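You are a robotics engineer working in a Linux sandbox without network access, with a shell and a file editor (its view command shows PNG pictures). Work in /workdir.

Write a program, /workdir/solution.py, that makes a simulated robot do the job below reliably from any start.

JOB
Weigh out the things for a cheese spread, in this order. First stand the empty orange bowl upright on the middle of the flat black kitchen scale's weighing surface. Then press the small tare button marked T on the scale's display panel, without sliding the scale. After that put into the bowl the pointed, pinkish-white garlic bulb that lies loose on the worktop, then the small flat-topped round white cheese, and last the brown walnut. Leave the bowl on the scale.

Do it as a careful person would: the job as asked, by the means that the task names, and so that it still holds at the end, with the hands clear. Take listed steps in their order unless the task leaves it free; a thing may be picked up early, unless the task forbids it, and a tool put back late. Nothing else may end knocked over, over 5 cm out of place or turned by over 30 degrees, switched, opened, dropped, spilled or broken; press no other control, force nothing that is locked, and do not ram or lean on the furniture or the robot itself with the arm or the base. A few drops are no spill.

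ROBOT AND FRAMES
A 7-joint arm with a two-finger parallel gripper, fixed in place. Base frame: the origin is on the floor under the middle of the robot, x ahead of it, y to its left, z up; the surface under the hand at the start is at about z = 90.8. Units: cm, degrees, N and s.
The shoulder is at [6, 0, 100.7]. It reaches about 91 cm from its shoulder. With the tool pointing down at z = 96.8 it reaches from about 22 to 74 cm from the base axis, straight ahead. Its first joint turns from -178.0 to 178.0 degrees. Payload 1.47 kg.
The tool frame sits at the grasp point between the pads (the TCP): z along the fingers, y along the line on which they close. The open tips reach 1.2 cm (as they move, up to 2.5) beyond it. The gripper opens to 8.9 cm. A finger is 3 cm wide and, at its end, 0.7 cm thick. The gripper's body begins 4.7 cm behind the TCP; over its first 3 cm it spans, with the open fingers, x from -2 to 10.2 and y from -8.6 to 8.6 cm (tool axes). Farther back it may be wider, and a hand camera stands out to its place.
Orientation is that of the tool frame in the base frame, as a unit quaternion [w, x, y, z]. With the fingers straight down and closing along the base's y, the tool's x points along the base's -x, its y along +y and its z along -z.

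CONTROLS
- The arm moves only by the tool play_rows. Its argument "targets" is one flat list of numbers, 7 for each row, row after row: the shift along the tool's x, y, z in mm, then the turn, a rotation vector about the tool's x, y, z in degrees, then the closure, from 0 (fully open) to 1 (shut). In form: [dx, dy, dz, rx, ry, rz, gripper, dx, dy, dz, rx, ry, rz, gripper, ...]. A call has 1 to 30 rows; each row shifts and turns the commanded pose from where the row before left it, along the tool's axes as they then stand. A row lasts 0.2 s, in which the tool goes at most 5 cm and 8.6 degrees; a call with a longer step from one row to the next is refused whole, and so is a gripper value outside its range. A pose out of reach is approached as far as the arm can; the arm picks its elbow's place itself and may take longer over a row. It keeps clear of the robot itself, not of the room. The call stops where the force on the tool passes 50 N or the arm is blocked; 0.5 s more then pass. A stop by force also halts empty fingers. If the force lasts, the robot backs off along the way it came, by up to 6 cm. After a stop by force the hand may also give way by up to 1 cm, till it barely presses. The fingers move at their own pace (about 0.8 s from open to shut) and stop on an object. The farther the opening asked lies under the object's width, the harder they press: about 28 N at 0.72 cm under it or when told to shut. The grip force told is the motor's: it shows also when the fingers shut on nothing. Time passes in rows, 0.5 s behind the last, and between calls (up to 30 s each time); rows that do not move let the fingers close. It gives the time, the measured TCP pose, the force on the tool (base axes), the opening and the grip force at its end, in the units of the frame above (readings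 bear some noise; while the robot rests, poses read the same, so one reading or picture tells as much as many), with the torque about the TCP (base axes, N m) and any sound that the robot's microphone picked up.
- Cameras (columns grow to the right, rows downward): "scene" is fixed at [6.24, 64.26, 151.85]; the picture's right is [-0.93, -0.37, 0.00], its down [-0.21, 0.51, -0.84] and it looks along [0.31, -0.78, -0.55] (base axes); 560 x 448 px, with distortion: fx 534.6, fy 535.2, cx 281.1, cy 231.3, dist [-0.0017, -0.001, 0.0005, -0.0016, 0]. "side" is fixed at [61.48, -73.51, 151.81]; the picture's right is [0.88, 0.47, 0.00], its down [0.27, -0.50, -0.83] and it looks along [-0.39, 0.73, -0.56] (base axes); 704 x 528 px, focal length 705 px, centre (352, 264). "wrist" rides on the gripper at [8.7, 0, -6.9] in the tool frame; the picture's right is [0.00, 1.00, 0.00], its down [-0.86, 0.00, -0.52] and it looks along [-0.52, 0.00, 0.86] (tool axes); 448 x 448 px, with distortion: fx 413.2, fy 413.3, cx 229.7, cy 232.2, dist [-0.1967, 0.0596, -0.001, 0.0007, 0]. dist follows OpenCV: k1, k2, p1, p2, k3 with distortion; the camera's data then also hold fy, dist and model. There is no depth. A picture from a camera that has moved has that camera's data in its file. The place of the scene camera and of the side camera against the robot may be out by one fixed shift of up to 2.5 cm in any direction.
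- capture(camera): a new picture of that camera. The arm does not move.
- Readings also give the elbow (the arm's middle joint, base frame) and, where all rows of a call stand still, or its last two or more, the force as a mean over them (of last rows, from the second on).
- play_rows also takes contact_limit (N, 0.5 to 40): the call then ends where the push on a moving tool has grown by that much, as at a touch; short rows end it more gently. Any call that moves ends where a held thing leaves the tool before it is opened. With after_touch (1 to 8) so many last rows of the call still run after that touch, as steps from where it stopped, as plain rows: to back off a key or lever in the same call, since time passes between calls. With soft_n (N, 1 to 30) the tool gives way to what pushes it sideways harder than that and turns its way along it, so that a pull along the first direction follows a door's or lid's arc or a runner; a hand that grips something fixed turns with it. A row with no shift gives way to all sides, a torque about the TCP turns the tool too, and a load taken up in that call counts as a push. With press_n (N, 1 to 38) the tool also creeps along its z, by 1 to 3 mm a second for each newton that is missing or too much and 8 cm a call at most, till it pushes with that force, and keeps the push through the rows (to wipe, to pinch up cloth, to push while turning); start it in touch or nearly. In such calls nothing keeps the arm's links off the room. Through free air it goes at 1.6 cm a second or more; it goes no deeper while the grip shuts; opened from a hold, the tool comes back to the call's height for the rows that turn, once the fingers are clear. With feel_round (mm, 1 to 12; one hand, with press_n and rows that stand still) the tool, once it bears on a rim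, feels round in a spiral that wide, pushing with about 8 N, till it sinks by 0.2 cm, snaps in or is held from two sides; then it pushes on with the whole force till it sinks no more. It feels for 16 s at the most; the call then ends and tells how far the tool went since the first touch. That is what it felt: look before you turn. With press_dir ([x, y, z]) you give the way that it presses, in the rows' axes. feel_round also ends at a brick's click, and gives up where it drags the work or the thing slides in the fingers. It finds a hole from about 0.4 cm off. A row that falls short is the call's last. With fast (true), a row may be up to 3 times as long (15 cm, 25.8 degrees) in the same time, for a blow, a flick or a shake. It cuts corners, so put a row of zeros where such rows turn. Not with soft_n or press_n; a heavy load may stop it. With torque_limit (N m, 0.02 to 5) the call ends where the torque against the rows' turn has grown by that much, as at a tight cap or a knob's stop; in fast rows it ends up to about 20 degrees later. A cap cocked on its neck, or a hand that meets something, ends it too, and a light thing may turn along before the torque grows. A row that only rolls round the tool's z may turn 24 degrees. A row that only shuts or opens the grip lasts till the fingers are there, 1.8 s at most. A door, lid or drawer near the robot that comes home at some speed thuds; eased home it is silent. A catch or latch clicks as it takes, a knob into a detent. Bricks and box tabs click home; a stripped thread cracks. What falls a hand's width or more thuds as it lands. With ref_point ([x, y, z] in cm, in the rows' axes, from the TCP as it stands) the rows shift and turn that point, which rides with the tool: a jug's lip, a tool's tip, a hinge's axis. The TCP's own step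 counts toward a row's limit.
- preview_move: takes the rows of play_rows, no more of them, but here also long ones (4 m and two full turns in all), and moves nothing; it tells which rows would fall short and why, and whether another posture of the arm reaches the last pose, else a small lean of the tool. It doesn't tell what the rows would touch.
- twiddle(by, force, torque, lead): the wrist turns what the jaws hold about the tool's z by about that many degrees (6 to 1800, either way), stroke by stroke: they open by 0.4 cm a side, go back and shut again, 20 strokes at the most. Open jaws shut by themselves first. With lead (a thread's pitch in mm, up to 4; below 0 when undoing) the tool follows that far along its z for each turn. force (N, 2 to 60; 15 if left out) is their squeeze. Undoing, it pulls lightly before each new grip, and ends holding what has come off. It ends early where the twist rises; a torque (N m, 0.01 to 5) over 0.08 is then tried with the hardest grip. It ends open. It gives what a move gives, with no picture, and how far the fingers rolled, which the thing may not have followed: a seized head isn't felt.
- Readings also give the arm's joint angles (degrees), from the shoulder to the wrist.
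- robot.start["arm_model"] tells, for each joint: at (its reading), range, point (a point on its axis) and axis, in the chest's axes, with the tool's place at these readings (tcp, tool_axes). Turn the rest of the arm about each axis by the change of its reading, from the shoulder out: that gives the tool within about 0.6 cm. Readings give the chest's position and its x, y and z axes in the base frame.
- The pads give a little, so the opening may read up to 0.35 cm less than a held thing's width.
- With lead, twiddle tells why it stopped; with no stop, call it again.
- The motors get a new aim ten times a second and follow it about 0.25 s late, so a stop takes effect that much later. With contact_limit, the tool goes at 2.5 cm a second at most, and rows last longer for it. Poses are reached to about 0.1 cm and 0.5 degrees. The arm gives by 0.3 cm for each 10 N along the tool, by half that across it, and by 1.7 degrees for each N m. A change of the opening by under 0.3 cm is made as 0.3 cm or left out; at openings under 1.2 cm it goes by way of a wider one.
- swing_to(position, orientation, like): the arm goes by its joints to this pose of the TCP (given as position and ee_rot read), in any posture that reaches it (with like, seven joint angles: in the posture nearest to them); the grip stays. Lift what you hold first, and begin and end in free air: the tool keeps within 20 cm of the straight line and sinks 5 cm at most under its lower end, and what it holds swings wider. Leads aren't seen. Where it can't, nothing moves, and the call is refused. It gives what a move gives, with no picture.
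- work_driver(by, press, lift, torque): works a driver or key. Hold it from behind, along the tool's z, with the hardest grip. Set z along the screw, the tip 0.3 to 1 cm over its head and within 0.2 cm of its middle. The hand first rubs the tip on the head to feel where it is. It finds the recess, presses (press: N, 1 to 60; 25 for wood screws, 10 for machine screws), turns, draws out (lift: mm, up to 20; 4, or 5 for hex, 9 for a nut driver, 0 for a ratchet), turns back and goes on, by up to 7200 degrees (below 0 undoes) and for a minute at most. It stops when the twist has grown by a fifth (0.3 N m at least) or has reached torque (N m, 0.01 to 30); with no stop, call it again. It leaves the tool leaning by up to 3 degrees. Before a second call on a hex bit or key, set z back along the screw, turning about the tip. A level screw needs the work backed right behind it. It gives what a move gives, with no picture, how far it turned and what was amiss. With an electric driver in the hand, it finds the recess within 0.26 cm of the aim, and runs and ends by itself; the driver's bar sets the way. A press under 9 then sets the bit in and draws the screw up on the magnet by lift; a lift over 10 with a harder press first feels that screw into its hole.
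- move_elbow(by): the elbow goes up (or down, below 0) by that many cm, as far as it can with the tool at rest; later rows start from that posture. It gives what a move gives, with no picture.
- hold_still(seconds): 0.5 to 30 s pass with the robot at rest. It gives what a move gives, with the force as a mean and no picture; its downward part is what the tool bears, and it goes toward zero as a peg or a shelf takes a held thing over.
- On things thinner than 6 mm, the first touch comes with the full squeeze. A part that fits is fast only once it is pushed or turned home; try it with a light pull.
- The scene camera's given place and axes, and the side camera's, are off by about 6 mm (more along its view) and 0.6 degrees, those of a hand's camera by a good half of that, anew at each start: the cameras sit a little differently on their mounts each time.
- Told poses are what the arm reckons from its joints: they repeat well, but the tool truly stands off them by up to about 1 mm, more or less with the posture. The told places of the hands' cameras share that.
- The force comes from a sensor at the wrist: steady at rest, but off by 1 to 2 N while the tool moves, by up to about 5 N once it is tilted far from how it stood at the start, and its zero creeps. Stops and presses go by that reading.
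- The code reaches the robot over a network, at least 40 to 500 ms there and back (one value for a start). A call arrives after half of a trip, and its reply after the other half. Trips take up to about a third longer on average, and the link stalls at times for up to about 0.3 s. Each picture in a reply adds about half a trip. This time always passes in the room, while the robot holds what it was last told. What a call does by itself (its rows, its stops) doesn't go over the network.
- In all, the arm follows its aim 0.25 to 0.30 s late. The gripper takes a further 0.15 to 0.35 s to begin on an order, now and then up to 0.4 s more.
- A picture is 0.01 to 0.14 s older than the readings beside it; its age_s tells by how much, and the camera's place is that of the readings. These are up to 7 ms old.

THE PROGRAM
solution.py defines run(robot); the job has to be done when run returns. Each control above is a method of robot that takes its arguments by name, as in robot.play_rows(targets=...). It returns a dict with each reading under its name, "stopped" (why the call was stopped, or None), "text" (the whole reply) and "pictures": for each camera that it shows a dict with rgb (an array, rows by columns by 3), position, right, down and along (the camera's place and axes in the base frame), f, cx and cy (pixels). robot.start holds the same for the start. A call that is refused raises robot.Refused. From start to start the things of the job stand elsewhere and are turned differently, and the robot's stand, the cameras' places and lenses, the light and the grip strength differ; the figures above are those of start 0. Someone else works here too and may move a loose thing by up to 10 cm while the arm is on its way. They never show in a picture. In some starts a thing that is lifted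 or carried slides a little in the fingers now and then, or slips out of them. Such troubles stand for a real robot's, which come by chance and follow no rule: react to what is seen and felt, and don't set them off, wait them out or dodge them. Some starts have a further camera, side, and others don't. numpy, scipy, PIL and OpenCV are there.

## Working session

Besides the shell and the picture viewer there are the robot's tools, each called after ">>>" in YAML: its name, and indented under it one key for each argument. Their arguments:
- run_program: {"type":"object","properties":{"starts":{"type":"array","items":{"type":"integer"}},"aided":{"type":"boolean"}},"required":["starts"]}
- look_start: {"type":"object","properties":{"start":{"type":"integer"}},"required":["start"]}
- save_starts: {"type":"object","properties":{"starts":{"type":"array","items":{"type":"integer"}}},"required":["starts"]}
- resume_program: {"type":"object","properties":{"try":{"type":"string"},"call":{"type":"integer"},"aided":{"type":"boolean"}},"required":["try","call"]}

Start 0 reads:
t: 0.0
position: [31.65, -4.99, 125.53]
ee_rot: [0.0, 0.0, 1.0, 0.0]
force: [0.0, 0.0, 0.0]
wrist_torque: [0.0, 0.0, 0.0]
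width: 8.89
grasp_force: 0.2
joint angles: [-40.7, -30.6, 15.5, 93.9, 8.7, 115.6, 156.5]
elbow: [-1.1, 8.01, 128.52]
chest position: [0.01, -0.0, 100.72]
chest axes: [[1.0, 0.0, 0.0], [0.0, 1.0, 0.0], [0.0, 0.0, 1.0]]
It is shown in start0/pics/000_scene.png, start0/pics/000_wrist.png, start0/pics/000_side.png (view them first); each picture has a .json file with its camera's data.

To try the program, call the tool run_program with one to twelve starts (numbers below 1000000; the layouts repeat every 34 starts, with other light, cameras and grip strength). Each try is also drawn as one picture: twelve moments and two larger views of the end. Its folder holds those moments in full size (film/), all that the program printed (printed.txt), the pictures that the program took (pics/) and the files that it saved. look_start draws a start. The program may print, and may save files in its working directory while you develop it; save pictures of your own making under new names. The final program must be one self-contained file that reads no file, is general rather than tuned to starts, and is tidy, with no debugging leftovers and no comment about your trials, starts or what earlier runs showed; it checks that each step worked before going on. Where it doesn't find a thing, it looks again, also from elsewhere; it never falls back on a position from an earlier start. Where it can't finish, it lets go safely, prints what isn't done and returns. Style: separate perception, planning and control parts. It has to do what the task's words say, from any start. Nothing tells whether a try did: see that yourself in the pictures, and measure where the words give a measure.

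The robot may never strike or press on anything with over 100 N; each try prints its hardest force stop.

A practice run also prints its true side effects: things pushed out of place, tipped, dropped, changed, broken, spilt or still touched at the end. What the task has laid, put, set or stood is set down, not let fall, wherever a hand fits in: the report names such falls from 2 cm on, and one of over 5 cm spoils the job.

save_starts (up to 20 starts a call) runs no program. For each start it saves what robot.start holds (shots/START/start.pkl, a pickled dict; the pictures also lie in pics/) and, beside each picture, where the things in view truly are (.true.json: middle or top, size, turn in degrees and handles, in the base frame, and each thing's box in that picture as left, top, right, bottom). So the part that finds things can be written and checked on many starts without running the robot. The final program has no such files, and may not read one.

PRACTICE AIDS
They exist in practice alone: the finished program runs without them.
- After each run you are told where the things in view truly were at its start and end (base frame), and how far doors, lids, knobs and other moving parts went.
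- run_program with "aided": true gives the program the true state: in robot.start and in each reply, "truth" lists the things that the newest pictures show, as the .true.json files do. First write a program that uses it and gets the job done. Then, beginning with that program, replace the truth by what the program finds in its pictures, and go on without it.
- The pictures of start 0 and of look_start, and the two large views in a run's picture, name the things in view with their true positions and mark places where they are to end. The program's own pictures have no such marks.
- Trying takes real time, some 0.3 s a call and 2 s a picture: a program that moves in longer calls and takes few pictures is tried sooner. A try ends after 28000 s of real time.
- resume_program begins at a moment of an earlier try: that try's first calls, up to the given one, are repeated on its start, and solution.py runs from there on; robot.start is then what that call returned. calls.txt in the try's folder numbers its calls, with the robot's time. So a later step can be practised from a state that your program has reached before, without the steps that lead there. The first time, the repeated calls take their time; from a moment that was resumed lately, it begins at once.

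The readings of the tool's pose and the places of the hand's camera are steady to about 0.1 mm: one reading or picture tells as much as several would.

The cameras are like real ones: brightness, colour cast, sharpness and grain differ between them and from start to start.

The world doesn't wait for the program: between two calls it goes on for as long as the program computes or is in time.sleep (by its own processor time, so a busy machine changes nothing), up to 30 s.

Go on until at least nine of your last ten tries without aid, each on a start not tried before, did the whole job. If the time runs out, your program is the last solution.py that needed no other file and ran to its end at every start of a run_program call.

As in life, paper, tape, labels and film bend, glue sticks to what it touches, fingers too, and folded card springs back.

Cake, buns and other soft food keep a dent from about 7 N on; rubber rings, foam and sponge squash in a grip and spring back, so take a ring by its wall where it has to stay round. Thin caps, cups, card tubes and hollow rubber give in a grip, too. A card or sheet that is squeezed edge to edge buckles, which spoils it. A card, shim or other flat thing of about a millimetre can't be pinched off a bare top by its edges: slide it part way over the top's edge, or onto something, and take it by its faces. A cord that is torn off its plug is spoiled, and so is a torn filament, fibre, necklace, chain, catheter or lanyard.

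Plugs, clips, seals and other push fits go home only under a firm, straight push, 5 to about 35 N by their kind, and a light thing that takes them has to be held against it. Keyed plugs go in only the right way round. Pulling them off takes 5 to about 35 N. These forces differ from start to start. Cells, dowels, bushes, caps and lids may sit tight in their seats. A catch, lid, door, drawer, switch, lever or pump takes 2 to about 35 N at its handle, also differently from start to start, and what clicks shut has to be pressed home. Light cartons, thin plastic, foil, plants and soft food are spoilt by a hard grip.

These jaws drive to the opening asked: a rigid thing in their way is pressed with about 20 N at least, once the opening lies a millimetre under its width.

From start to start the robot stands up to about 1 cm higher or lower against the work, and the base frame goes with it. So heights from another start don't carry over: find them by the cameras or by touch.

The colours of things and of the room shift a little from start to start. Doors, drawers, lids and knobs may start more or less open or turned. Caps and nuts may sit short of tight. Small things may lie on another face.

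```bash
cd /workdir; ls -laR . | head -50; cat start0/pics/*.json; nproc; free -g; python3 -c "import sys, numpy, scipy, cv2, PIL; print(sys.version, numpy.__version__, scipy.__version__, cv2.__version__, PIL.__version__)"; pip list 2>/dev/null
```

```text
.:
total 16
drwxr-xr-x  4 agent agent 4096 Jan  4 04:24 .
drwxr-xr-x 22 root  root  4096 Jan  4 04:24 ..
drwxr-xr-x  2 agent agent 4096 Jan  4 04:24 pics
drwxr-xr-x  3 agent agent 4096 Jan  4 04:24 start0

./pics:
total 8
drwxr-xr-x 2 agent agent 4096 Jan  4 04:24 .
drwxr-xr-x 4 agent agent 4096 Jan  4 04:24 ..

./start0:
total 12
drwxr-xr-x 3 agent agent 4096 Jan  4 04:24 .
drwxr-xr-x 4 agent agent 4096 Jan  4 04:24 ..
drwxr-xr-x 2 agent agent 4096 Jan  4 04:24 pics

./start0/pics:
total 1112
drwxr-xr-x 2 agent agent   4096 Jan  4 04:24 .
drwxr-xr-x 3 agent agent   4096 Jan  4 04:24 ..
-rw-r--r-- 1 agent agent    275 Jan  1  1970 000_scene.json
-rw-r--r-- 1 agent agent 294624 Jan  1  1970 000_scene.png
-rw-r--r-- 1 agent agent    196 Jan  1  1970 000_side.json
-rw-r--r-- 1 agent agent 527658 Jan  1  1970 000_side.png
-rw-r--r-- 1 agent agent    272 Jan  1  1970 000_wrist.json
-rw-r--r-- 1 agent agent 291591 Jan  1  1970 000_wrist.png
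{"position": [6.24, 64.26, 151.85], "right": [-0.9276, -0.3736, 0.0], "down": [-0.2052, 0.5095, -0.8356], "along": [0.3122, -0.7751, -0.5493], "f": 534.6, "cx": 281.1, "cy": 231.3, "fy": 535.2, "dist": [-0.0017, -0.001, 0.0005, -0.0016, 0], "model": "radial", "age_s": 0.021}{"position": [61.48, -73.51, 151.81], "right": [0.8802, 0.4746, 0.0], "down": [0.2675, -0.4961, -0.8261], "along": [-0.3921, 0.7271, -0.5636], "f": 705.3, "cx": 352.0, "cy": 264.0, "age_s": 0.037}{"position": [22.88, -5.04, 132.47], "right": [-0.0007, 1.0, -0.0015], "down": [0.8555, 0.0014, 0.5178], "along": [0.5178, -0.001, -0.8555], "f": 413.2, "cx": 229.7, "cy": 232.2, "fy": 413.3, "dist": [-0.1967, 0.0596, -0.001, 0.0007, 0], "model": "radial", "age_s": 0.015}2
               total        used        free      shared  buff/cache   available
Mem:               3           0           3           0           0           3
Swap:              0           0           0
3.13.15 (main, Aug  5 2026, 12:25:43) [GCC 15.3.0] 2.3.5 1.16.1 4.12.0 12.3.0
```

View /workdir/start0/pics/000_scene.png

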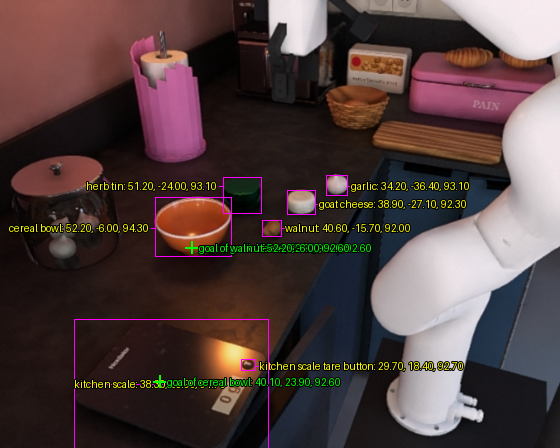

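View /workdir/start0/pics/000_wrist.png

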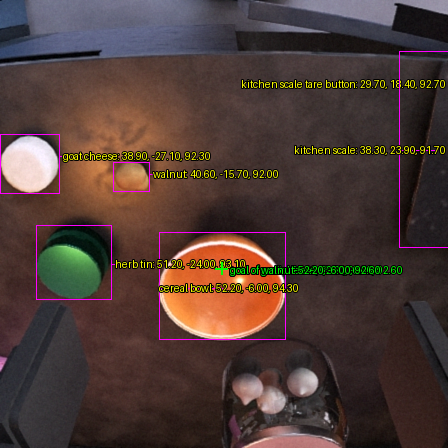

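View /workdir/start0/pics/000_side.png

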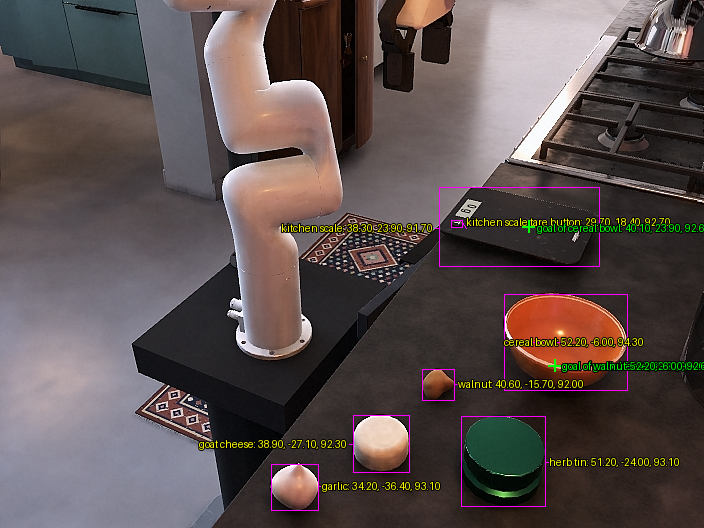

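>>> save_starts:
  starts: [0,1,2,3,4,5,6,7,8,9,10,11,12,13,14,15,16,17,18,19]

```text
shots/0: start.pkl, pics/000_scene.true.json, pics/000_wrist.true.json, pics/000_side.true.json
shots/1: start.pkl, pics/000_scene.true.json, pics/000_wrist.true.json, pics/000_side.true.json
shots/2: start.pkl, pics/000_scene.true.json, pics/000_wrist.true.json, pics/000_side.true.json
shots/3: start.pkl, pics/000_scene.true.json, pics/000_wrist.true.json, pics/000_side.true.json
shots/4: start.pkl, pics/000_scene.true.json, pics/000_wrist.true.json, pics/000_side.true.json
shots/5: start.pkl, pics/000_scene.true.json, pics/000_wrist.true.json, pics/000_side.true.json
shots/6: start.pkl, pics/000_scene.true.json, pics/000_wrist.true.json, pics/000_side.true.json
shots/7: start.pkl, pics/000_scene.true.json, pics/000_wrist.true.json, pics/000_side.true.json
shots/8: start.pkl, pics/000_scene.true.json, pics/000_wrist.true.json, pics/000_side.true.json
shots/9: start.pkl, pics/000_scene.true.json, pics/000_wrist.true.json, pics/000_side.true.json
shots/10: start.pkl, pics/000_scene.true.json, pics/000_wrist.true.json, pics/000_side.true.json
shots/11: start.pkl, pics/000_scene.true.json, pics/000_wrist.true.json, pics/000_side.true.json
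shots/12: start.pkl, pics/000_scene.true.json, pics/000_wrist.true.json, pics/000_side.true.json
shots/13: start.pkl, pics/000_scene.true.json, pics/000_wrist.true.json, pics/000_side.true.json
shots/14: start.pkl, pics/000_scene.true.json, pics/000_wrist.true.json, pics/000_side.true.json
shots/15: start.pkl, pics/000_scene.true.json, pics/000_wrist.true.json, pics/000_side.true.json
shots/16: start.pkl, pics/000_scene.true.json, pics/000_wrist.true.json, pics/000_side.true.json
shots/17: start.pkl, pics/000_scene.true.json, pics/000_wrist.true.json, pics/000_side.true.json
shots/18: start.pkl, pics/000_scene.true.json, pics/000_wrist.true.json, pics/000_side.true.json
shots/19: start.pkl, pics/000_scene.true.json, pics/000_wrist.true.json, pics/000_side.true.json
```

```bash
cd /workdir; ls shots/0 shots/0/pics; cat shots/0/pics/*.true.json; echo; python3 -c "
import pickle
d=pickle.load(open('shots/0/start.pkl','rb'))
for k,v in d.items():
    if k=='pictures':
        for c,p in v.items(): print(c,{a:(b.shape if a=='rgb' else b) for a,b in p.items()})
    else: print(k,repr(v))
"
```

```text
shots/0:
pics
start.pkl

shots/0/pics:
000_scene.json
000_scene.png
000_scene.true.json
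000_side.json
000_side.png
000_side.true.json
000_wrist.json
000_wrist.png
000_wrist.true.json
{"time_s": 0.0, "things": [{"name": "cereal bowl", "centre": [52.2, -6.0, 94.3], "size": [13.6, 12.9, 7.0], "yaw": -92.0, "tilt": 0, "foot_top_z": [90.8, 97.8], "box": [155, 197, 231, 256]}, {"name": "kitchen scale pan", "top": [40.1, 23.9, 92.6], "size": [14.6, 14.0], "yaw": -89.0}, {"name": "kitchen scale tare button", "centre": [29.7, 18.4, 92.7], "handles": [[29.7, 18.4, 92.9]], "moves": "slides", "axis": [0.0, 0.0, -1.0], "now": -0.0, "shut_open": [0.0, 0.2], "box": [241, 359, 255, 370]}, {"name": "garlic", "centre": [34.2, -36.4, 93.1], "size": [4.8, 4.8, 4.8], "yaw": -135.0, "tilt": 16, "foot_top_z": [90.0, 96.3], "box": [326, 175, 347, 195]}, {"name": "goat cheese", "centre": [38.9, -27.1, 92.3], "size": [6.0, 6.0, 3.0], "yaw": 127.0, "tilt": 0, "foot_top_z": [90.8, 93.8], "box": [287, 190, 315, 214]}, {"name": "walnut", "centre": [40.6, -15.7, 92.0], "size": [3.8, 3.1, 3.1], "yaw": -99.0, "tilt": 46, "foot_top_z": [89.3, 94.7], "box": [262, 220, 281, 236]}, {"name": "herb tin", "centre": [51.2, -24.0, 93.1], "size": [8.2, 8.2, 4.6], "yaw": 1.0, "tilt": 180, "foot_top_z": [90.8, 95.4], "box": [223, 177, 261, 213]}, {"name": "kitchen scale", "centre": [38.3, 23.9, 91.7], "size": [17.0, 22.0, 1.8], "yaw": -89.0, "tilt": 0, "foot_top_z": [90.8, 92.6], "box": [74, 319, 268, 452]}]}{"time_s": 0.0, "things": [{"name": "cereal bowl", "centre": [52.2, -6.0, 94.3], "size": [13.6, 12.9, 7.0], "yaw": -92.0, "tilt": 0, "foot_top_z": [90.8, 97.8], "box": [504, 294, 627, 390]}, {"name": "kitchen scale pan", "top": [40.1, 23.9, 92.6], "size": [14.6, 14.0], "yaw": -89.0}, {"name": "kitchen scale tare button", "centre": [29.7, 18.4, 92.7], "handles": [[29.7, 18.4, 92.9]], "moves": "slides",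 "axis": [0.0, 0.0, -1.0], "now": -0.0, "shut_open": [0.0, 0.2], "box": [451, 220, 462, 227]}, {"name": "garlic", "centre": [34.2, -36.4, 93.1], "size": [4.8, 4.8, 4.8], "yaw": -135.0, "tilt": 16, "foot_top_z": [90.0, 96.3], "box": [271, 464, 318, 510]}, {"name": "goat cheese", "centre": [38.9, -27.1, 92.3], "size": [6.0, 6.0, 3.0], "yaw": 127.0, "tilt": 0, "foot_top_z": [90.8, 93.8], "box": [353, 415, 409, 472]}, {"name": "walnut", "centre": [40.6, -15.7, 92.0], "size": [3.8, 3.1, 3.1], "yaw": -99.0, "tilt": 46, "foot_top_z": [89.3, 94.7], "box": [422, 369, 454, 400]}, {"name": "herb tin", "centre": [51.2, -24.0, 93.1], "size": [8.2, 8.2, 4.6], "yaw": 1.0, "tilt": 180, "foot_top_z": [90.8, 95.4], "box": [461, 416, 545, 506]}, {"name": "kitchen scale", "centre": [38.3, 23.9, 91.7], "size": [17.0, 22.0, 1.8], "yaw": -89.0, "tilt": 0, "foot_top_z": [90.8, 92.6], "box": [439, 187, 599, 266]}]}{"time_s": 0.0, "things": [{"name": "cereal bowl", "centre": [52.2, -6.0, 94.3], "size": [13.6, 12.9, 7.0], "yaw": -92.0, "tilt": 0, "foot_top_z": [90.8, 97.8], "box": [159, 232, 285, 339]}, {"name": "kitchen scale pan", "top": [40.1, 23.9, 92.6], "size": [14.6, 14.0], "yaw": -89.0}, {"name": "kitchen scale tare button", "centre": [29.7, 18.4, 92.7], "handles": [[29.7, 18.4, 92.9]], "moves": "slides", "axis": [0.0, 0.0, -1.0], "now": -0.0, "shut_open": [0.0, 0.2], "box": [457, 72, 470, 91]}, {"name": "garlic", "centre": [34.2, -36.4, 93.1], "size": [4.8, 4.8, 4.8], "yaw": -135.0, "tilt": 16, "foot_top_z": [90.0, 96.3]}, {"name": "goat cheese", "centre": [38.9, -27.1, 92.3], "size": [6.0, 6.0, 3.0], "yaw": 127.0, "tilt": 0, "foot_top_z": [90.8, 93.8], "box": [0, 134, 59, 193]}, {"name": "walnut", "centre": [40.6, -15.7, 92.0], "size": [3.8, 3.1, 3.1], "yaw": -99.0, "tilt": 46, "foot_top_z":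 [89.3, 94.7], "box": [113, 162, 149, 191]}, {"name": "herb tin", "centre": [51.2, -24.0, 93.1], "size": [8.2, 8.2, 4.6], "yaw": 1.0, "tilt": 180, "foot_top_z": [90.8, 95.4], "box": [36, 225, 111, 299]}, {"name": "kitchen scale", "centre": [38.3, 23.9, 91.7], "size": [17.0, 22.0, 1.8], "yaw": -89.0, "tilt": 0, "foot_top_z": [90.8, 92.6], "box": [399, 51, 475, 247]}]}
stopped None
text 't: 0.0\nposition: [31.65, -4.99, 125.53]\nee_rot: [0.0, 0.0, 1.0, 0.0]\nforce: [0.0, 0.0, 0.0]\nwrist_torque: [0.0, 0.0, 0.0]\nwidth: 8.89\ngrasp_force: 0.2\njoint angles: [-40.7, -30.6, 15.5, 93.9, 8.7, 115.6, 156.5]\nelbow: [-1.1, 8.01, 128.52]\nchest position: [0.01, -0.0, 100.72]\nchest axes: [[1.0, 0.0, 0.0], [0.0, 1.0, 0.0], [0.0, 0.0, 1.0]]'
t 0.0
position [31.65, -4.99, 125.53]
ee_rot [0.0, 0.0, 1.0, 0.0]
force [0.0, 0.0, 0.0]
wrist_torque [0.0, 0.0, 0.0]
width 8.89
grasp_force 0.2
joint angles [-40.7, -30.6, 15.5, 93.9, 8.7, 115.6, 156.5]
elbow [-1.1, 8.01, 128.52]
chest position [0.01, -0.0, 100.72]
chest axes [[1.0, 0.0, 0.0], [0.0, 1.0, 0.0], [0.0, 0.0, 1.0]]
scene {'position': array([  6.24,  64.26, 151.85]), 'right': array([-0.9276, -0.3736,  0.    ]), 'down': array([-0.2052,  0.5095, -0.8356]), 'along': array([ 0.3122, -0.7751, -0.5493]), 'f': 534.6, 'cx': 281.1, 'cy': 231.3, 'fy': 535.2, 'dist': array([-0.0017, -0.001 ,  0.0005, -0.0016,  0.    ]), 'model': 'radial', 'age_s': 0.021, 'rgb': (448, 560, 3)}
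wrist {'position': array([ 22.88,  -5.04, 132.47]), 'right': array([-7.0e-04,  1.0e+00, -1.5e-03]), 'down': array([0.8555, 0.0014, 0.5178]), 'along': array([ 0.5178, -0.001 , -0.8555]), 'f': 413.2, 'cx': 229.7, 'cy': 232.2, 'fy': 413.3, 'dist': array([-0.1967,  0.0596, -0.001 ,  0.0007,  0.    ]), 'model': 'radial', 'age_s': 0.015, 'rgb': (448, 448, 3)}
side {'position': array([ 61.48, -73.51, 151.81]), 'right': array([0.8802, 0.4746, 0.    ]), 'down': array([ 0.2675, -0.4961, -0.8261]), 'along': array([-0.3921,  0.7271, -0.5636]), 'f': 705.3, 'cx': 352.0, 'cy': 264.0, 'age_s': 0.037, 'rgb': (528, 704, 3)}
arm_model {'at': [-40.69, -30.62, 15.51, 93.85, 8.67, 115.55, 156.51], 'range': [[-175.0, 175.0], [-116.0, 118.0], [-175.0, 175.0], [-3.0, 181.0], [-175.0, 175.0], [-95.0, 178.0], [-175.0, 175.0]], 'point': [[6.0, 0.0, 0.0], [6.0, 0.0, 0.0], [-5.32, 9.73, 25.21], [-1.1, 7.96, 27.79], [24.66, -1.96, 49.49], [24.66, -1.96, 49.49], [31.64, -4.99, 39.8]], 'axis': [[0.0, 0.0, 1.0], [0.652, 0.7583, 0.0], [-0.3862, 0.3321, 0.8605], [0.4537, 0.8807, -0.1362], [0.8273, -0.3593, 0.4319], [0.3986, 0.9171, -0.0004], [0.0005, -0.0006, -1.0]], 'slides': [False, False, False, False, False, False, False], 'tcp': [31.65, -5.0, 24.82], 'tool_axes': [[-1.0, 0.0, -0.0005], [0.0, 1.0, -0.0006], [0.0005, -0.0006, -1.0]]}
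```

```bash
cd /workdir; mkdir -p dev; cat > dev/summ.py <<'E'
import pickle,json,glob,sys,os
import numpy as np
for s in sorted(int(x) for x in os.listdir('shots')):
    d=pickle.load(open(f'shots/{s}/start.pkl','rb'))
    th={}
    for f in glob.glob(f'shots/{s}/pics/*.true.json'):
        for t in json.load(open(f))['things']: th[t['name']]=t
    print(s,d['position'],d['ee_rot'],list(d['pictures']),d['joint angles'],d['chest position'])
    for n,t in th.items():
        print('    ',n,t.get('centre',t.get('top')),t.get('size'),t.get('yaw'),t.get('tilt'),t.get('foot_top_z'))
E
python3 dev/summ.py
cat > dev/mont.py <<'E'
import pickle,sys,cv2,numpy as np
cam=sys.argv[1]; ss=[int(x) for x in sys.argv[3:]]
ims=[]
for s in ss:
    d=pickle.load(open(f'shots/{s}/start.pkl','rb'))
    if cam not in d['pictures']: continue
    im=d['pictures'][cam]['rgb'][:,:,::-1].copy()
    cv2.putText(im,str(s),(5,25),0,0.9,(0,255,255),2)
    ims.append(im)
n=3 if cam!='wrist' else 4
while len(ims)%n: ims.append(ims[0]*0)
cv2.imwrite(sys.argv[2],np.vstack([np.hstack(ims[i:i+n]) for i in range(0,len(ims),n)]))
E
python3 dev/mont.py scene dev/m1.png 0 1 2 3 4 5 6 7 8; python3 dev/mont.py wrist dev/m2.png 0 1 2 3 4 5 6 7 8 9 10 11
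```

```text
0 [31.65, -4.99, 125.53] [0.0, 0.0, 1.0, 0.0] ['scene', 'wrist', 'side'] [-40.7, -30.6, 15.5, 93.9, 8.7, 115.6, 156.5] [0.01, -0.0, 100.72]
     cereal bowl [52.2, -6.0, 94.3] [13.6, 12.9, 7.0] -92.0 0 [90.8, 97.8]
     kitchen scale pan [40.1, 23.9, 92.6] [14.6, 14.0] -89.0 None None
     kitchen scale tare button [29.7, 18.4, 92.7] None None None None
     garlic [34.2, -36.4, 93.1] [4.8, 4.8, 4.8] -135.0 16 [90.0, 96.3]
     goat cheese [38.9, -27.1, 92.3] [6.0, 6.0, 3.0] 127.0 0 [90.8, 93.8]
     walnut [40.6, -15.7, 92.0] [3.8, 3.1, 3.1] -99.0 46 [89.3, 94.7]
     herb tin [51.2, -24.0, 93.1] [8.2, 8.2, 4.6] 1.0 180 [90.8, 95.4]
     kitchen scale [38.3, 23.9, 91.7] [17.0, 22.0, 1.8] -89.0 0 [90.8, 92.6]
1 [30.27, 10.49, 121.84] [-0.001, 0.001, 1.0, -0.001] ['scene', 'wrist', 'side'] [64.6, -36.5, -21.1, 103.0, -13.3, 111.2, -137.5] [0.01, -0.01, 100.7]
     cereal bowl [45.1, 16.6, 94.5] [13.6, 12.9, 7.0] -171.0 0 [91.0, 98.0]
     kitchen scale pan [28.5, 42.5, 92.8] [14.6, 14.0] -50.0 None None
     kitchen scale tare button [24.1, 31.6, 92.9] None None None None
     garlic [69.9, 3.0, 93.3] [4.8, 4.8, 4.8] -128.0 16 [90.2, 96.5]
     goat cheese [53.8, -8.0, 92.5] [6.0, 6.0, 3.0] 7.0 0 [91.0, 94.0]
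     walnut [53.0, 6.4, 92.2] [3.8, 3.1, 3.1] 21.0 46 [89.5, 94.9]
     kitchen scale [27.2, 41.3, 91.9] [17.0, 22.0, 1.8] -50.0 0 [91.0, 92.8]
2 [38.44, 7.45, 121.48] [0.0, 0.0, 1.0, 0.0] ['scene', 'wrist', 'side'] [80.9, -33.2, -39.9, 94.7, -22.0, 110.5, -142.1] [0.01, 0.01, 100.7]
     cereal bowl [30.5, 26.6, 94.3] [13.6, 12.9, 7.0] 148.0 0 [90.8, 97.8]
     kitchen scale pan [23.3, 61.4, 92.6] [14.6, 14.0] -42.0 None None
     kitchen scale tare button [20.4, 50.0, 92.7] None None None None
     garlic [23.2, 38.2, 93.1] [4.8, 4.8, 4.8] -40.0 16 [89.9, 96.2]
     goat cheese [52.2, 11.4, 92.3] [6.0, 6.0, 3.0] -98.0 0 [90.8, 93.8]
     walnut [50.9, 25.4, 91.9] [3.8, 3.1, 3.1] -37.0 46 [89.2, 94.6]
3 [31.09, 7.68, 128.16] [0.001, 0.0, 1.0, 0.001] ['scene', 'wrist', 'side'] [70.2, -31.0, -26.1, 85.2, -15.6, 122.2, -141.1] [0.01, 0.01, 100.7]
     cereal bowl [26.4, 43.6, 95.4] [13.6, 12.9, 7.0] 157.0 0 [91.9, 98.9]
     kitchen scale pan [19.3, 66.1, 93.7] [14.6, 14.0] -46.0 None None
     kitchen scale tare button [15.6, 54.9, 93.8] None None None None
     garlic [38.5, 30.4, 94.2] [4.8, 4.8, 4.8] -41.0 16 [91.0, 97.3]
     goat cheese [67.8, 8.1, 93.4] [6.0, 6.0, 3.0] 61.0 0 [91.9, 94.9]
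     walnut [58.2, 27.3, 93.0] [3.8, 3.1, 3.1] 144.0 46 [90.3, 95.7]
4 [34.92, 12.07, 125.08] [0.0, -0.001, 1.0, 0.0] ['scene', 'wrist', 'side'] [67.4, -24.7, -27.6, 88.4, -12.2, 113.3, -143.0] [0.01, -0.0, 100.7]
     cereal bowl [39.4, 35.2, 94.7] [13.6, 12.9, 7.0] 82.0 0 [91.2, 98.2]
     kitchen scale pan [20.4, 47.0, 93.0] [14.6, 14.0] -41.0 None None
     kitchen scale tare button [17.8, 35.6, 93.1] None None None None
     garlic [60.5, -4.0, 93.5] [4.8, 4.8, 4.8] 112.0 16 [90.4, 96.7]
     goat cheese [70.0, 7.6, 92.7] [6.0, 6.0, 3.0] -117.0 0 [91.2, 94.2]
     walnut [40.4, 10.3, 92.4] [3.8, 3.1, 3.1] -84.0 46 [89.7, 95.1]
     herb tin [63.8, 23.9, 93.5] [8.2, 8.2, 4.6] -131.0 180 [91.2, 95.8]
5 [29.65, 12.15, 127.17] [0.0, 0.0, 1.0, 0.0] ['scene', 'wrist', 'side'] [67.1, -29.2, -20.8, 88.3, -11.4, 118.8, -136.9] [-0.0, 0.01, 100.71]
     cereal bowl [49.6, 37.3, 93.7] [13.6, 12.9, 7.0] -154.0 0 [90.2, 97.2]
     kitchen scale pan [31.5, 45.6, 92.0] [14.6, 14.0] -48.0 None None
     kitchen scale tare button [27.5, 34.5, 92.1] None None None None
     garlic [55.0, 9.4, 92.5] [4.8, 4.8, 4.8] 57.0 16 [89.4, 95.7]
     goat cheese [64.0, -4.5, 91.7] [6.0, 6.0, 3.0] 66.0 0 [90.2, 93.2]
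     walnut [65.5, 21.9, 91.4] [3.8, 3.1, 3.1] -98.0 46 [88.7, 94.1]
6 [29.78, 25.38, 123.77] [0.002, -0.001, 1.0, 0.0] ['scene', 'wrist', 'side'] [46.7, -15.9, 0.2, 87.6, -0.1, 108.2, -133.3] [-0.0, -0.0, 100.7]
     cereal bowl [37.3, 31.5, 94.5] [13.6, 12.9, 7.0] -55.0 0 [91.0, 98.0]
     kitchen scale pan [27.7, 49.5, 92.8] [14.6, 14.0] -50.0 None None
     kitchen scale tare button [23.3, 38.6, 92.9] None None None None
     garlic [48.5, 36.0, 93.3] [4.8, 4.8, 4.8] 128.0 16 [90.1, 96.4]
     goat cheese [64.6, 7.0, 92.5] [6.0, 6.0, 3.0] 130.0 0 [91.0, 94.0]
     walnut [43.3, 11.0, 92.1] [3.8, 3.1, 3.1] -115.0 46 [89.4, 94.8]
     kitchen scale [26.4, 48.4, 91.9] [17.0, 22.0, 1.8] -50.0 0 [91.0, 92.8]
     garlic jar lid [60.2, 53.2, 106.6] [15.2, 15.2, 4.4] -140.0 0 [104.4, 108.8]
7 [6.9, 31.3, 128.65] [0.0, 0.0, 1.0, 0.0] ['scene', 'wrist', 'side'] [86.9, -15.7, 1.0, 77.5, 0.3, 118.1, -92.0] [0.01, -0.01, 100.7]
     cereal bowl [20.4, 47.1, 95.3] [13.6, 12.9, 7.0] 84.0 0 [91.8, 98.8]
     kitchen scale pan [10.8, 64.8, 93.6] [14.6, 14.0] -43.0 None None
     kitchen scale tare button [7.7, 53.4, 93.7] None None None None
     garlic [38.0, 23.7, 94.1] [4.8, 4.8, 4.8] -161.0 16 [91.0, 97.3]
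     goat cheese [67.9, 19.0, 93.3] [6.0, 6.0, 3.0] 169.0 0 [91.8, 94.8]
     walnut [37.3, 49.9, 93.0] [3.8, 3.1, 3.1] 76.0 46 [90.3, 95.7]
8 [38.89, -4.78, 124.83] [0.001, 0.001, 1.0, 0.001] ['scene', 'wrist', 'side'] [103.5, -52.8, -39.6, 81.2, -45.2, 134.3, -138.2] [0.0, 0.01, 100.69]
     cereal bowl [36.8, 24.8, 94.5] [13.6, 12.9, 7.0] 20.0 0 [91.0, 98.0]
     kitchen scale pan [29.3, 50.0, 92.8] [14.6, 14.0] -48.0 None None
     kitchen scale tare button [25.3, 39.0, 92.9] None None None None
     garlic [45.2, 13.2, 93.3] [4.8, 4.8, 4.8] 71.0 16 [90.2, 96.5]
     goat cheese [67.1, -6.6, 92.5] [6.0, 6.0, 3.0] -166.0 0 [91.0, 94.0]
     walnut [57.0, 4.6, 92.2] [3.8, 3.1, 3.1] -13.0 46 [89.5, 94.9]
9 [28.9, 13.84, 128.91] [0.0, 0.0, 1.0, 0.0] ['scene', 'wrist', 'side'] [101.3, -33.7, -32.2, 81.3, -21.5, 126.2, -119.4] [0.01, -0.01, 100.68]
     cereal bowl [32.6, 20.2, 93.5] [13.6, 12.9, 7.0] 171.0 0 [90.0, 97.0]
     kitchen scale pan [39.6, 40.8, 91.8] [14.6, 14.0] -84.0 None None
     kitchen scale tare button [29.9, 34.1, 91.9] None None None None
     garlic [50.1, 12.5, 92.3] [4.8, 4.8, 4.8] -94.0 16 [89.2, 95.5]
     goat cheese [56.4, -25.3, 91.5] [6.0, 6.0, 3.0] 177.0 0 [90.0, 93.0]
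     walnut [41.4, 3.3, 91.2] [3.8, 3.1, 3.1] 177.0 46 [88.5, 93.9]
10 [4.4, 31.75, 128.38] [0.0, 0.0, 1.0, 0.0] ['scene', 'wrist', 'side'] [91.5, -15.2, 1.0, 77.6, 0.3, 117.5, -87.4] [-0.01, -0.01, 100.7]
     cereal bowl [28.8, 29.3, 93.5] [13.6, 12.9, 7.0] 2.0 0 [90.0, 97.0]
     kitchen scale pan [25.5, 58.7, 91.8] [14.6, 14.0] -50.0 None None
     kitchen scale tare button [21.0, 47.8, 91.9] None None None None
     garlic [41.5, 10.6, 92.3] [4.8, 4.8, 4.8] -135.0 16 [89.2, 95.5]
     goat cheese [54.7, 9.2, 91.5] [6.0, 6.0, 3.0] -2.0 0 [90.0, 93.0]
     walnut [42.7, 34.5, 91.2] [3.8, 3.1, 3.1] 59.0 46 [88.5, 93.9]
11 [35.61, 11.47, 119.01] [0.0, -0.001, 1.0, 0.0] ['scene', 'wrist', 'side'] [94.5, -42.1, -39.1, 102.2, -26.8, 110.6, -126.7] [0.02, 0.0, 100.7]
     cereal bowl [44.9, 29.4, 94.2] [13.6, 12.9, 7.0] 8.0 0 [90.7, 97.7]
     kitchen scale pan [26.5, 43.9, 92.5] [14.6, 14.0] -46.0 None None
     kitchen scale tare button [22.9, 32.7, 92.6] None None None None
     garlic [33.1, 20.6, 93.0] [4.8, 4.8, 4.8] 120.0 16 [89.9, 96.2]
     goat cheese [37.9, 13.4, 92.2] [6.0, 6.0, 3.0] -27.0 0 [90.7, 93.7]
     walnut [70.2, 8.1, 91.9] [3.8, 3.1, 3.1] -46.0 46 [89.2, 94.6]
     herb tin [67.7, 17.0, 93.0] [8.2, 8.2, 4.6] -136.0 0 [90.7, 95.3]
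     kitchen scale [25.3, 42.7, 91.6] [17.0, 22.0, 1.8] -46.0 0 [90.7, 92.5]
12 [28.48, 14.7, 129.62] [0.0, 0.0, 1.0, 0.0] ['scene', 'wrist', 'side'] [57.1, -22.8, -13.6, 80.3, -6.1, 121.8, -138.7] [-0.01, 0.02, 100.7]
     cereal bowl [54.9, 5.5, 94.9] [13.6, 12.9, 7.0] -175.0 0 [91.4, 98.4]
     kitchen scale pan [55.3, 22.2, 93.2] [14.6, 14.0] -90.0 None None
     kitchen scale tare button [44.9, 16.7, 93.3] None None None None
     garlic [40.1, -0.9, 93.7] [4.8, 4.8, 4.8] 108.0 16 [90.5, 96.8]
     goat cheese [45.7, -35.1, 92.9] [6.0, 6.0, 3.0] 101.0 0 [91.4, 94.4]
     walnut [53.2, -16.4, 92.5] [3.8, 3.1, 3.1] 20.0 46 [89.8, 95.2]
13 [36.04, 11.28, 118.97] [0.0, 0.0, 1.0, 0.0] ['scene', 'wrist', 'side'] [74.5, -33.2, -32.7, 103.1, -17.8, 105.0, -138.5] [-0.01, 0.01, 100.7]
     cereal bowl [51.7, 2.8, 93.8] [13.6, 12.9, 7.0] 80.0 0 [90.3, 97.3]
     kitchen scale pan [53.5, 21.6, 92.1] [14.6, 14.0] -92.0 None None
     kitchen scale tare button [42.9, 16.5, 92.2] None None None None
     garlic [50.0, -31.8, 92.6] [4.8, 4.8, 4.8] -44.0 16 [89.4, 95.7]
     goat cheese [37.8, -26.3, 91.8] [6.0, 6.0, 3.0] -86.0 0 [90.3, 93.3]
     walnut [48.7, -12.1, 91.4] [3.8, 3.1, 3.1] 28.0 46 [88.8, 94.1]
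     kitchen scale [51.7, 21.7, 91.2] [17.0, 22.0, 1.8] -92.0 0 [90.3, 92.1]
14 [36.2, 2.26, 118.65] [0.002, -0.001, 1.0, -0.001] ['scene', 'wrist', 'side'] [-81.9, -52.6, 38.3, 103.7, 33.8, 117.4, 140.8] [0.0, -0.0, 100.72]
     cereal bowl [44.8, 29.8, 94.0] [13.6, 12.9, 7.0] 103.0 0 [90.5, 97.5]
     kitchen scale pan [20.0, 46.2, 92.3] [14.6, 14.0] -46.0 None None
     kitchen scale tare button [16.5, 35.0, 92.4] None None None None
     garlic [29.1, 14.7, 92.8] [4.8, 4.8, 4.8] 33.0 16 [89.6, 95.9]
     goat cheese [67.0, 4.5, 92.0] [6.0, 6.0, 3.0] 26.0 0 [90.5, 93.5]
     walnut [38.4, 11.6, 91.6] [3.8, 3.1, 3.1] 135.0 46 [88.9, 94.3]
     herb tin [61.3, 19.3, 92.8] [8.2, 8.2, 4.6] -136.0 180 [90.5, 95.1]
15 [23.51, 29.39, 126.15] [0.0, 0.0, 1.0, 0.0] ['scene', 'wrist', 'side'] [58.7, -13.9, 0.4, 81.1, 0.1, 112.9, -120.9] [0.02, -0.01, 100.7]
     cereal bowl [17.6, 40.1, 94.5] [13.6, 12.9, 7.0] 20.0 0 [91.0, 98.0]
     kitchen scale pan [7.0, 57.1, 92.8] [14.6, 14.0] -46.0 None None
     kitchen scale tare button [3.4, 45.9, 92.9] None None None None
     garlic [35.7, 8.1, 93.3] [4.8, 4.8, 4.8] -145.0 16 [90.2, 96.5]
     goat cheese [39.1, 19.0, 92.5] [6.0, 6.0, 3.0] -114.0 0 [91.0, 94.0]
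     walnut [30.8, 30.6, 92.2] [3.8, 3.1, 3.1] 77.0 46 [89.5, 94.9]
     garlic jar lid [45.2, 56.8, 106.6] [15.2, 15.2, 4.4] -136.0 0 [104.4, 108.8]
     herb tin [48.1, 30.1, 93.3] [8.2, 8.2, 4.6] -136.0 0 [91.0, 95.6]
16 [32.03, -1.11, 127.94] [0.0, 0.0, 1.0, 0.0] ['scene', 'wrist', 'side'] [-101.4, -48.0, 31.7, 82.3, 34.0, 135.7, 126.8] [0.0, -0.01, 100.69]
     cereal bowl [32.6, 23.2, 95.5] [13.6, 12.9, 7.0] -39.0 0 [92.0, 99.0]
     kitchen scale pan [21.4, 44.8, 93.8] [14.6, 14.0] -45.0 None None
     kitchen scale tare button [17.8, 33.6, 93.9] None None None None
     garlic [56.4, -4.4, 94.3] [4.8, 4.8, 4.8] 17.0 16 [91.1, 97.5]
     goat cheese [51.4, 23.4, 93.5] [6.0, 6.0, 3.0] 124.0 0 [92.0, 95.0]
     walnut [46.8, 17.2, 93.1] [3.8, 3.1, 3.1] 16.0 46 [90.5, 95.8]
17 [13.76, 37.14, 124.2] [0.0, 0.001, 1.0, 0.0] ['scene', 'wrist', 'side'] [77.7, -9.3, 0.3, 80.4, 0.1, 108.9, -101.8] [0.01, -0.01, 100.69]
     cereal bowl [40.3, 32.9, 93.6] [13.6, 12.9, 7.0] -132.0 0 [90.1, 97.1]
     kitchen scale pan [26.0, 50.7, 91.9] [14.6, 14.0] -48.0 None None
     kitchen scale tare button [22.0, 39.7, 92.0] None None None None
     garlic [58.1, -1.9, 92.4] [4.8, 4.8, 4.8] 172.0 16 [89.2, 95.6]
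     goat cheese [56.7, 13.8, 91.6] [6.0, 6.0, 3.0] 154.0 0 [90.1, 93.1]
     walnut [72.7, 12.4, 91.3] [3.8, 3.1, 3.1] 15.0 46 [88.6, 93.9]
     kitchen scale [24.7, 49.5, 91.0] [17.0, 22.0, 1.8] -48.0 0 [90.1, 91.9]
18 [32.0, 1.35, 129.02] [0.0, 0.0, 1.0, 0.0] ['scene', 'wrist', 'side'] [-96.3, -45.8, 32.2, 78.9, 33.9, 136.8, 133.5] [-0.01, -0.02, 100.7]
     cereal bowl [32.3, 32.9, 95.2] [13.6, 12.9, 7.0] 48.0 0 [91.7, 98.7]
     kitchen scale pan [20.0, 49.4, 93.5] [14.6, 14.0] -39.0 None None
     kitchen scale tare button [17.7, 37.9, 93.6] None None None None
     garlic [58.5, 12.5, 94.0] [4.8, 4.8, 4.8] -102.0 16 [90.8, 97.2]
     goat cheese [55.0, 3.2, 93.2] [6.0, 6.0, 3.0] 83.0 0 [91.7, 94.7]
     walnut [44.6, 26.0, 92.8] [3.8, 3.1, 3.1] 36.0 46 [90.2, 95.5]
19 [30.19, 10.8, 128.58] [0.0, 0.001, 1.0, 0.0] ['scene', 'wrist', 'side'] [75.1, -29.4, -25.7, 83.6, -14.6, 122.4, -135.6] [-0.01, 0.01, 100.69]
     cereal bowl [58.6, 22.8, 95.0] [13.6, 12.9, 7.0] 107.0 0 [91.5, 98.5]
     kitchen scale pan [38.5, 37.1, 93.3] [14.6, 14.0] -51.0 None None
     kitchen scale tare button [33.8, 26.3, 93.4] None None None None
     garlic [53.6, -1.8, 93.8] [4.8, 4.8, 4.8] -168.0 16 [90.6, 97.0]
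     goat cheese [66.0, -1.3, 93.0] [6.0, 6.0, 3.0] -1.0 0 [91.5, 94.5]
     walnut [79.0, -4.2, 92.6] [3.8, 3.1, 3.1] 128.0 46 [90.0, 95.3]
     kitchen scale [37.1, 36.0, 92.4] [17.0, 22.0, 1.8] -51.0 0 [91.5, 93.3]
```

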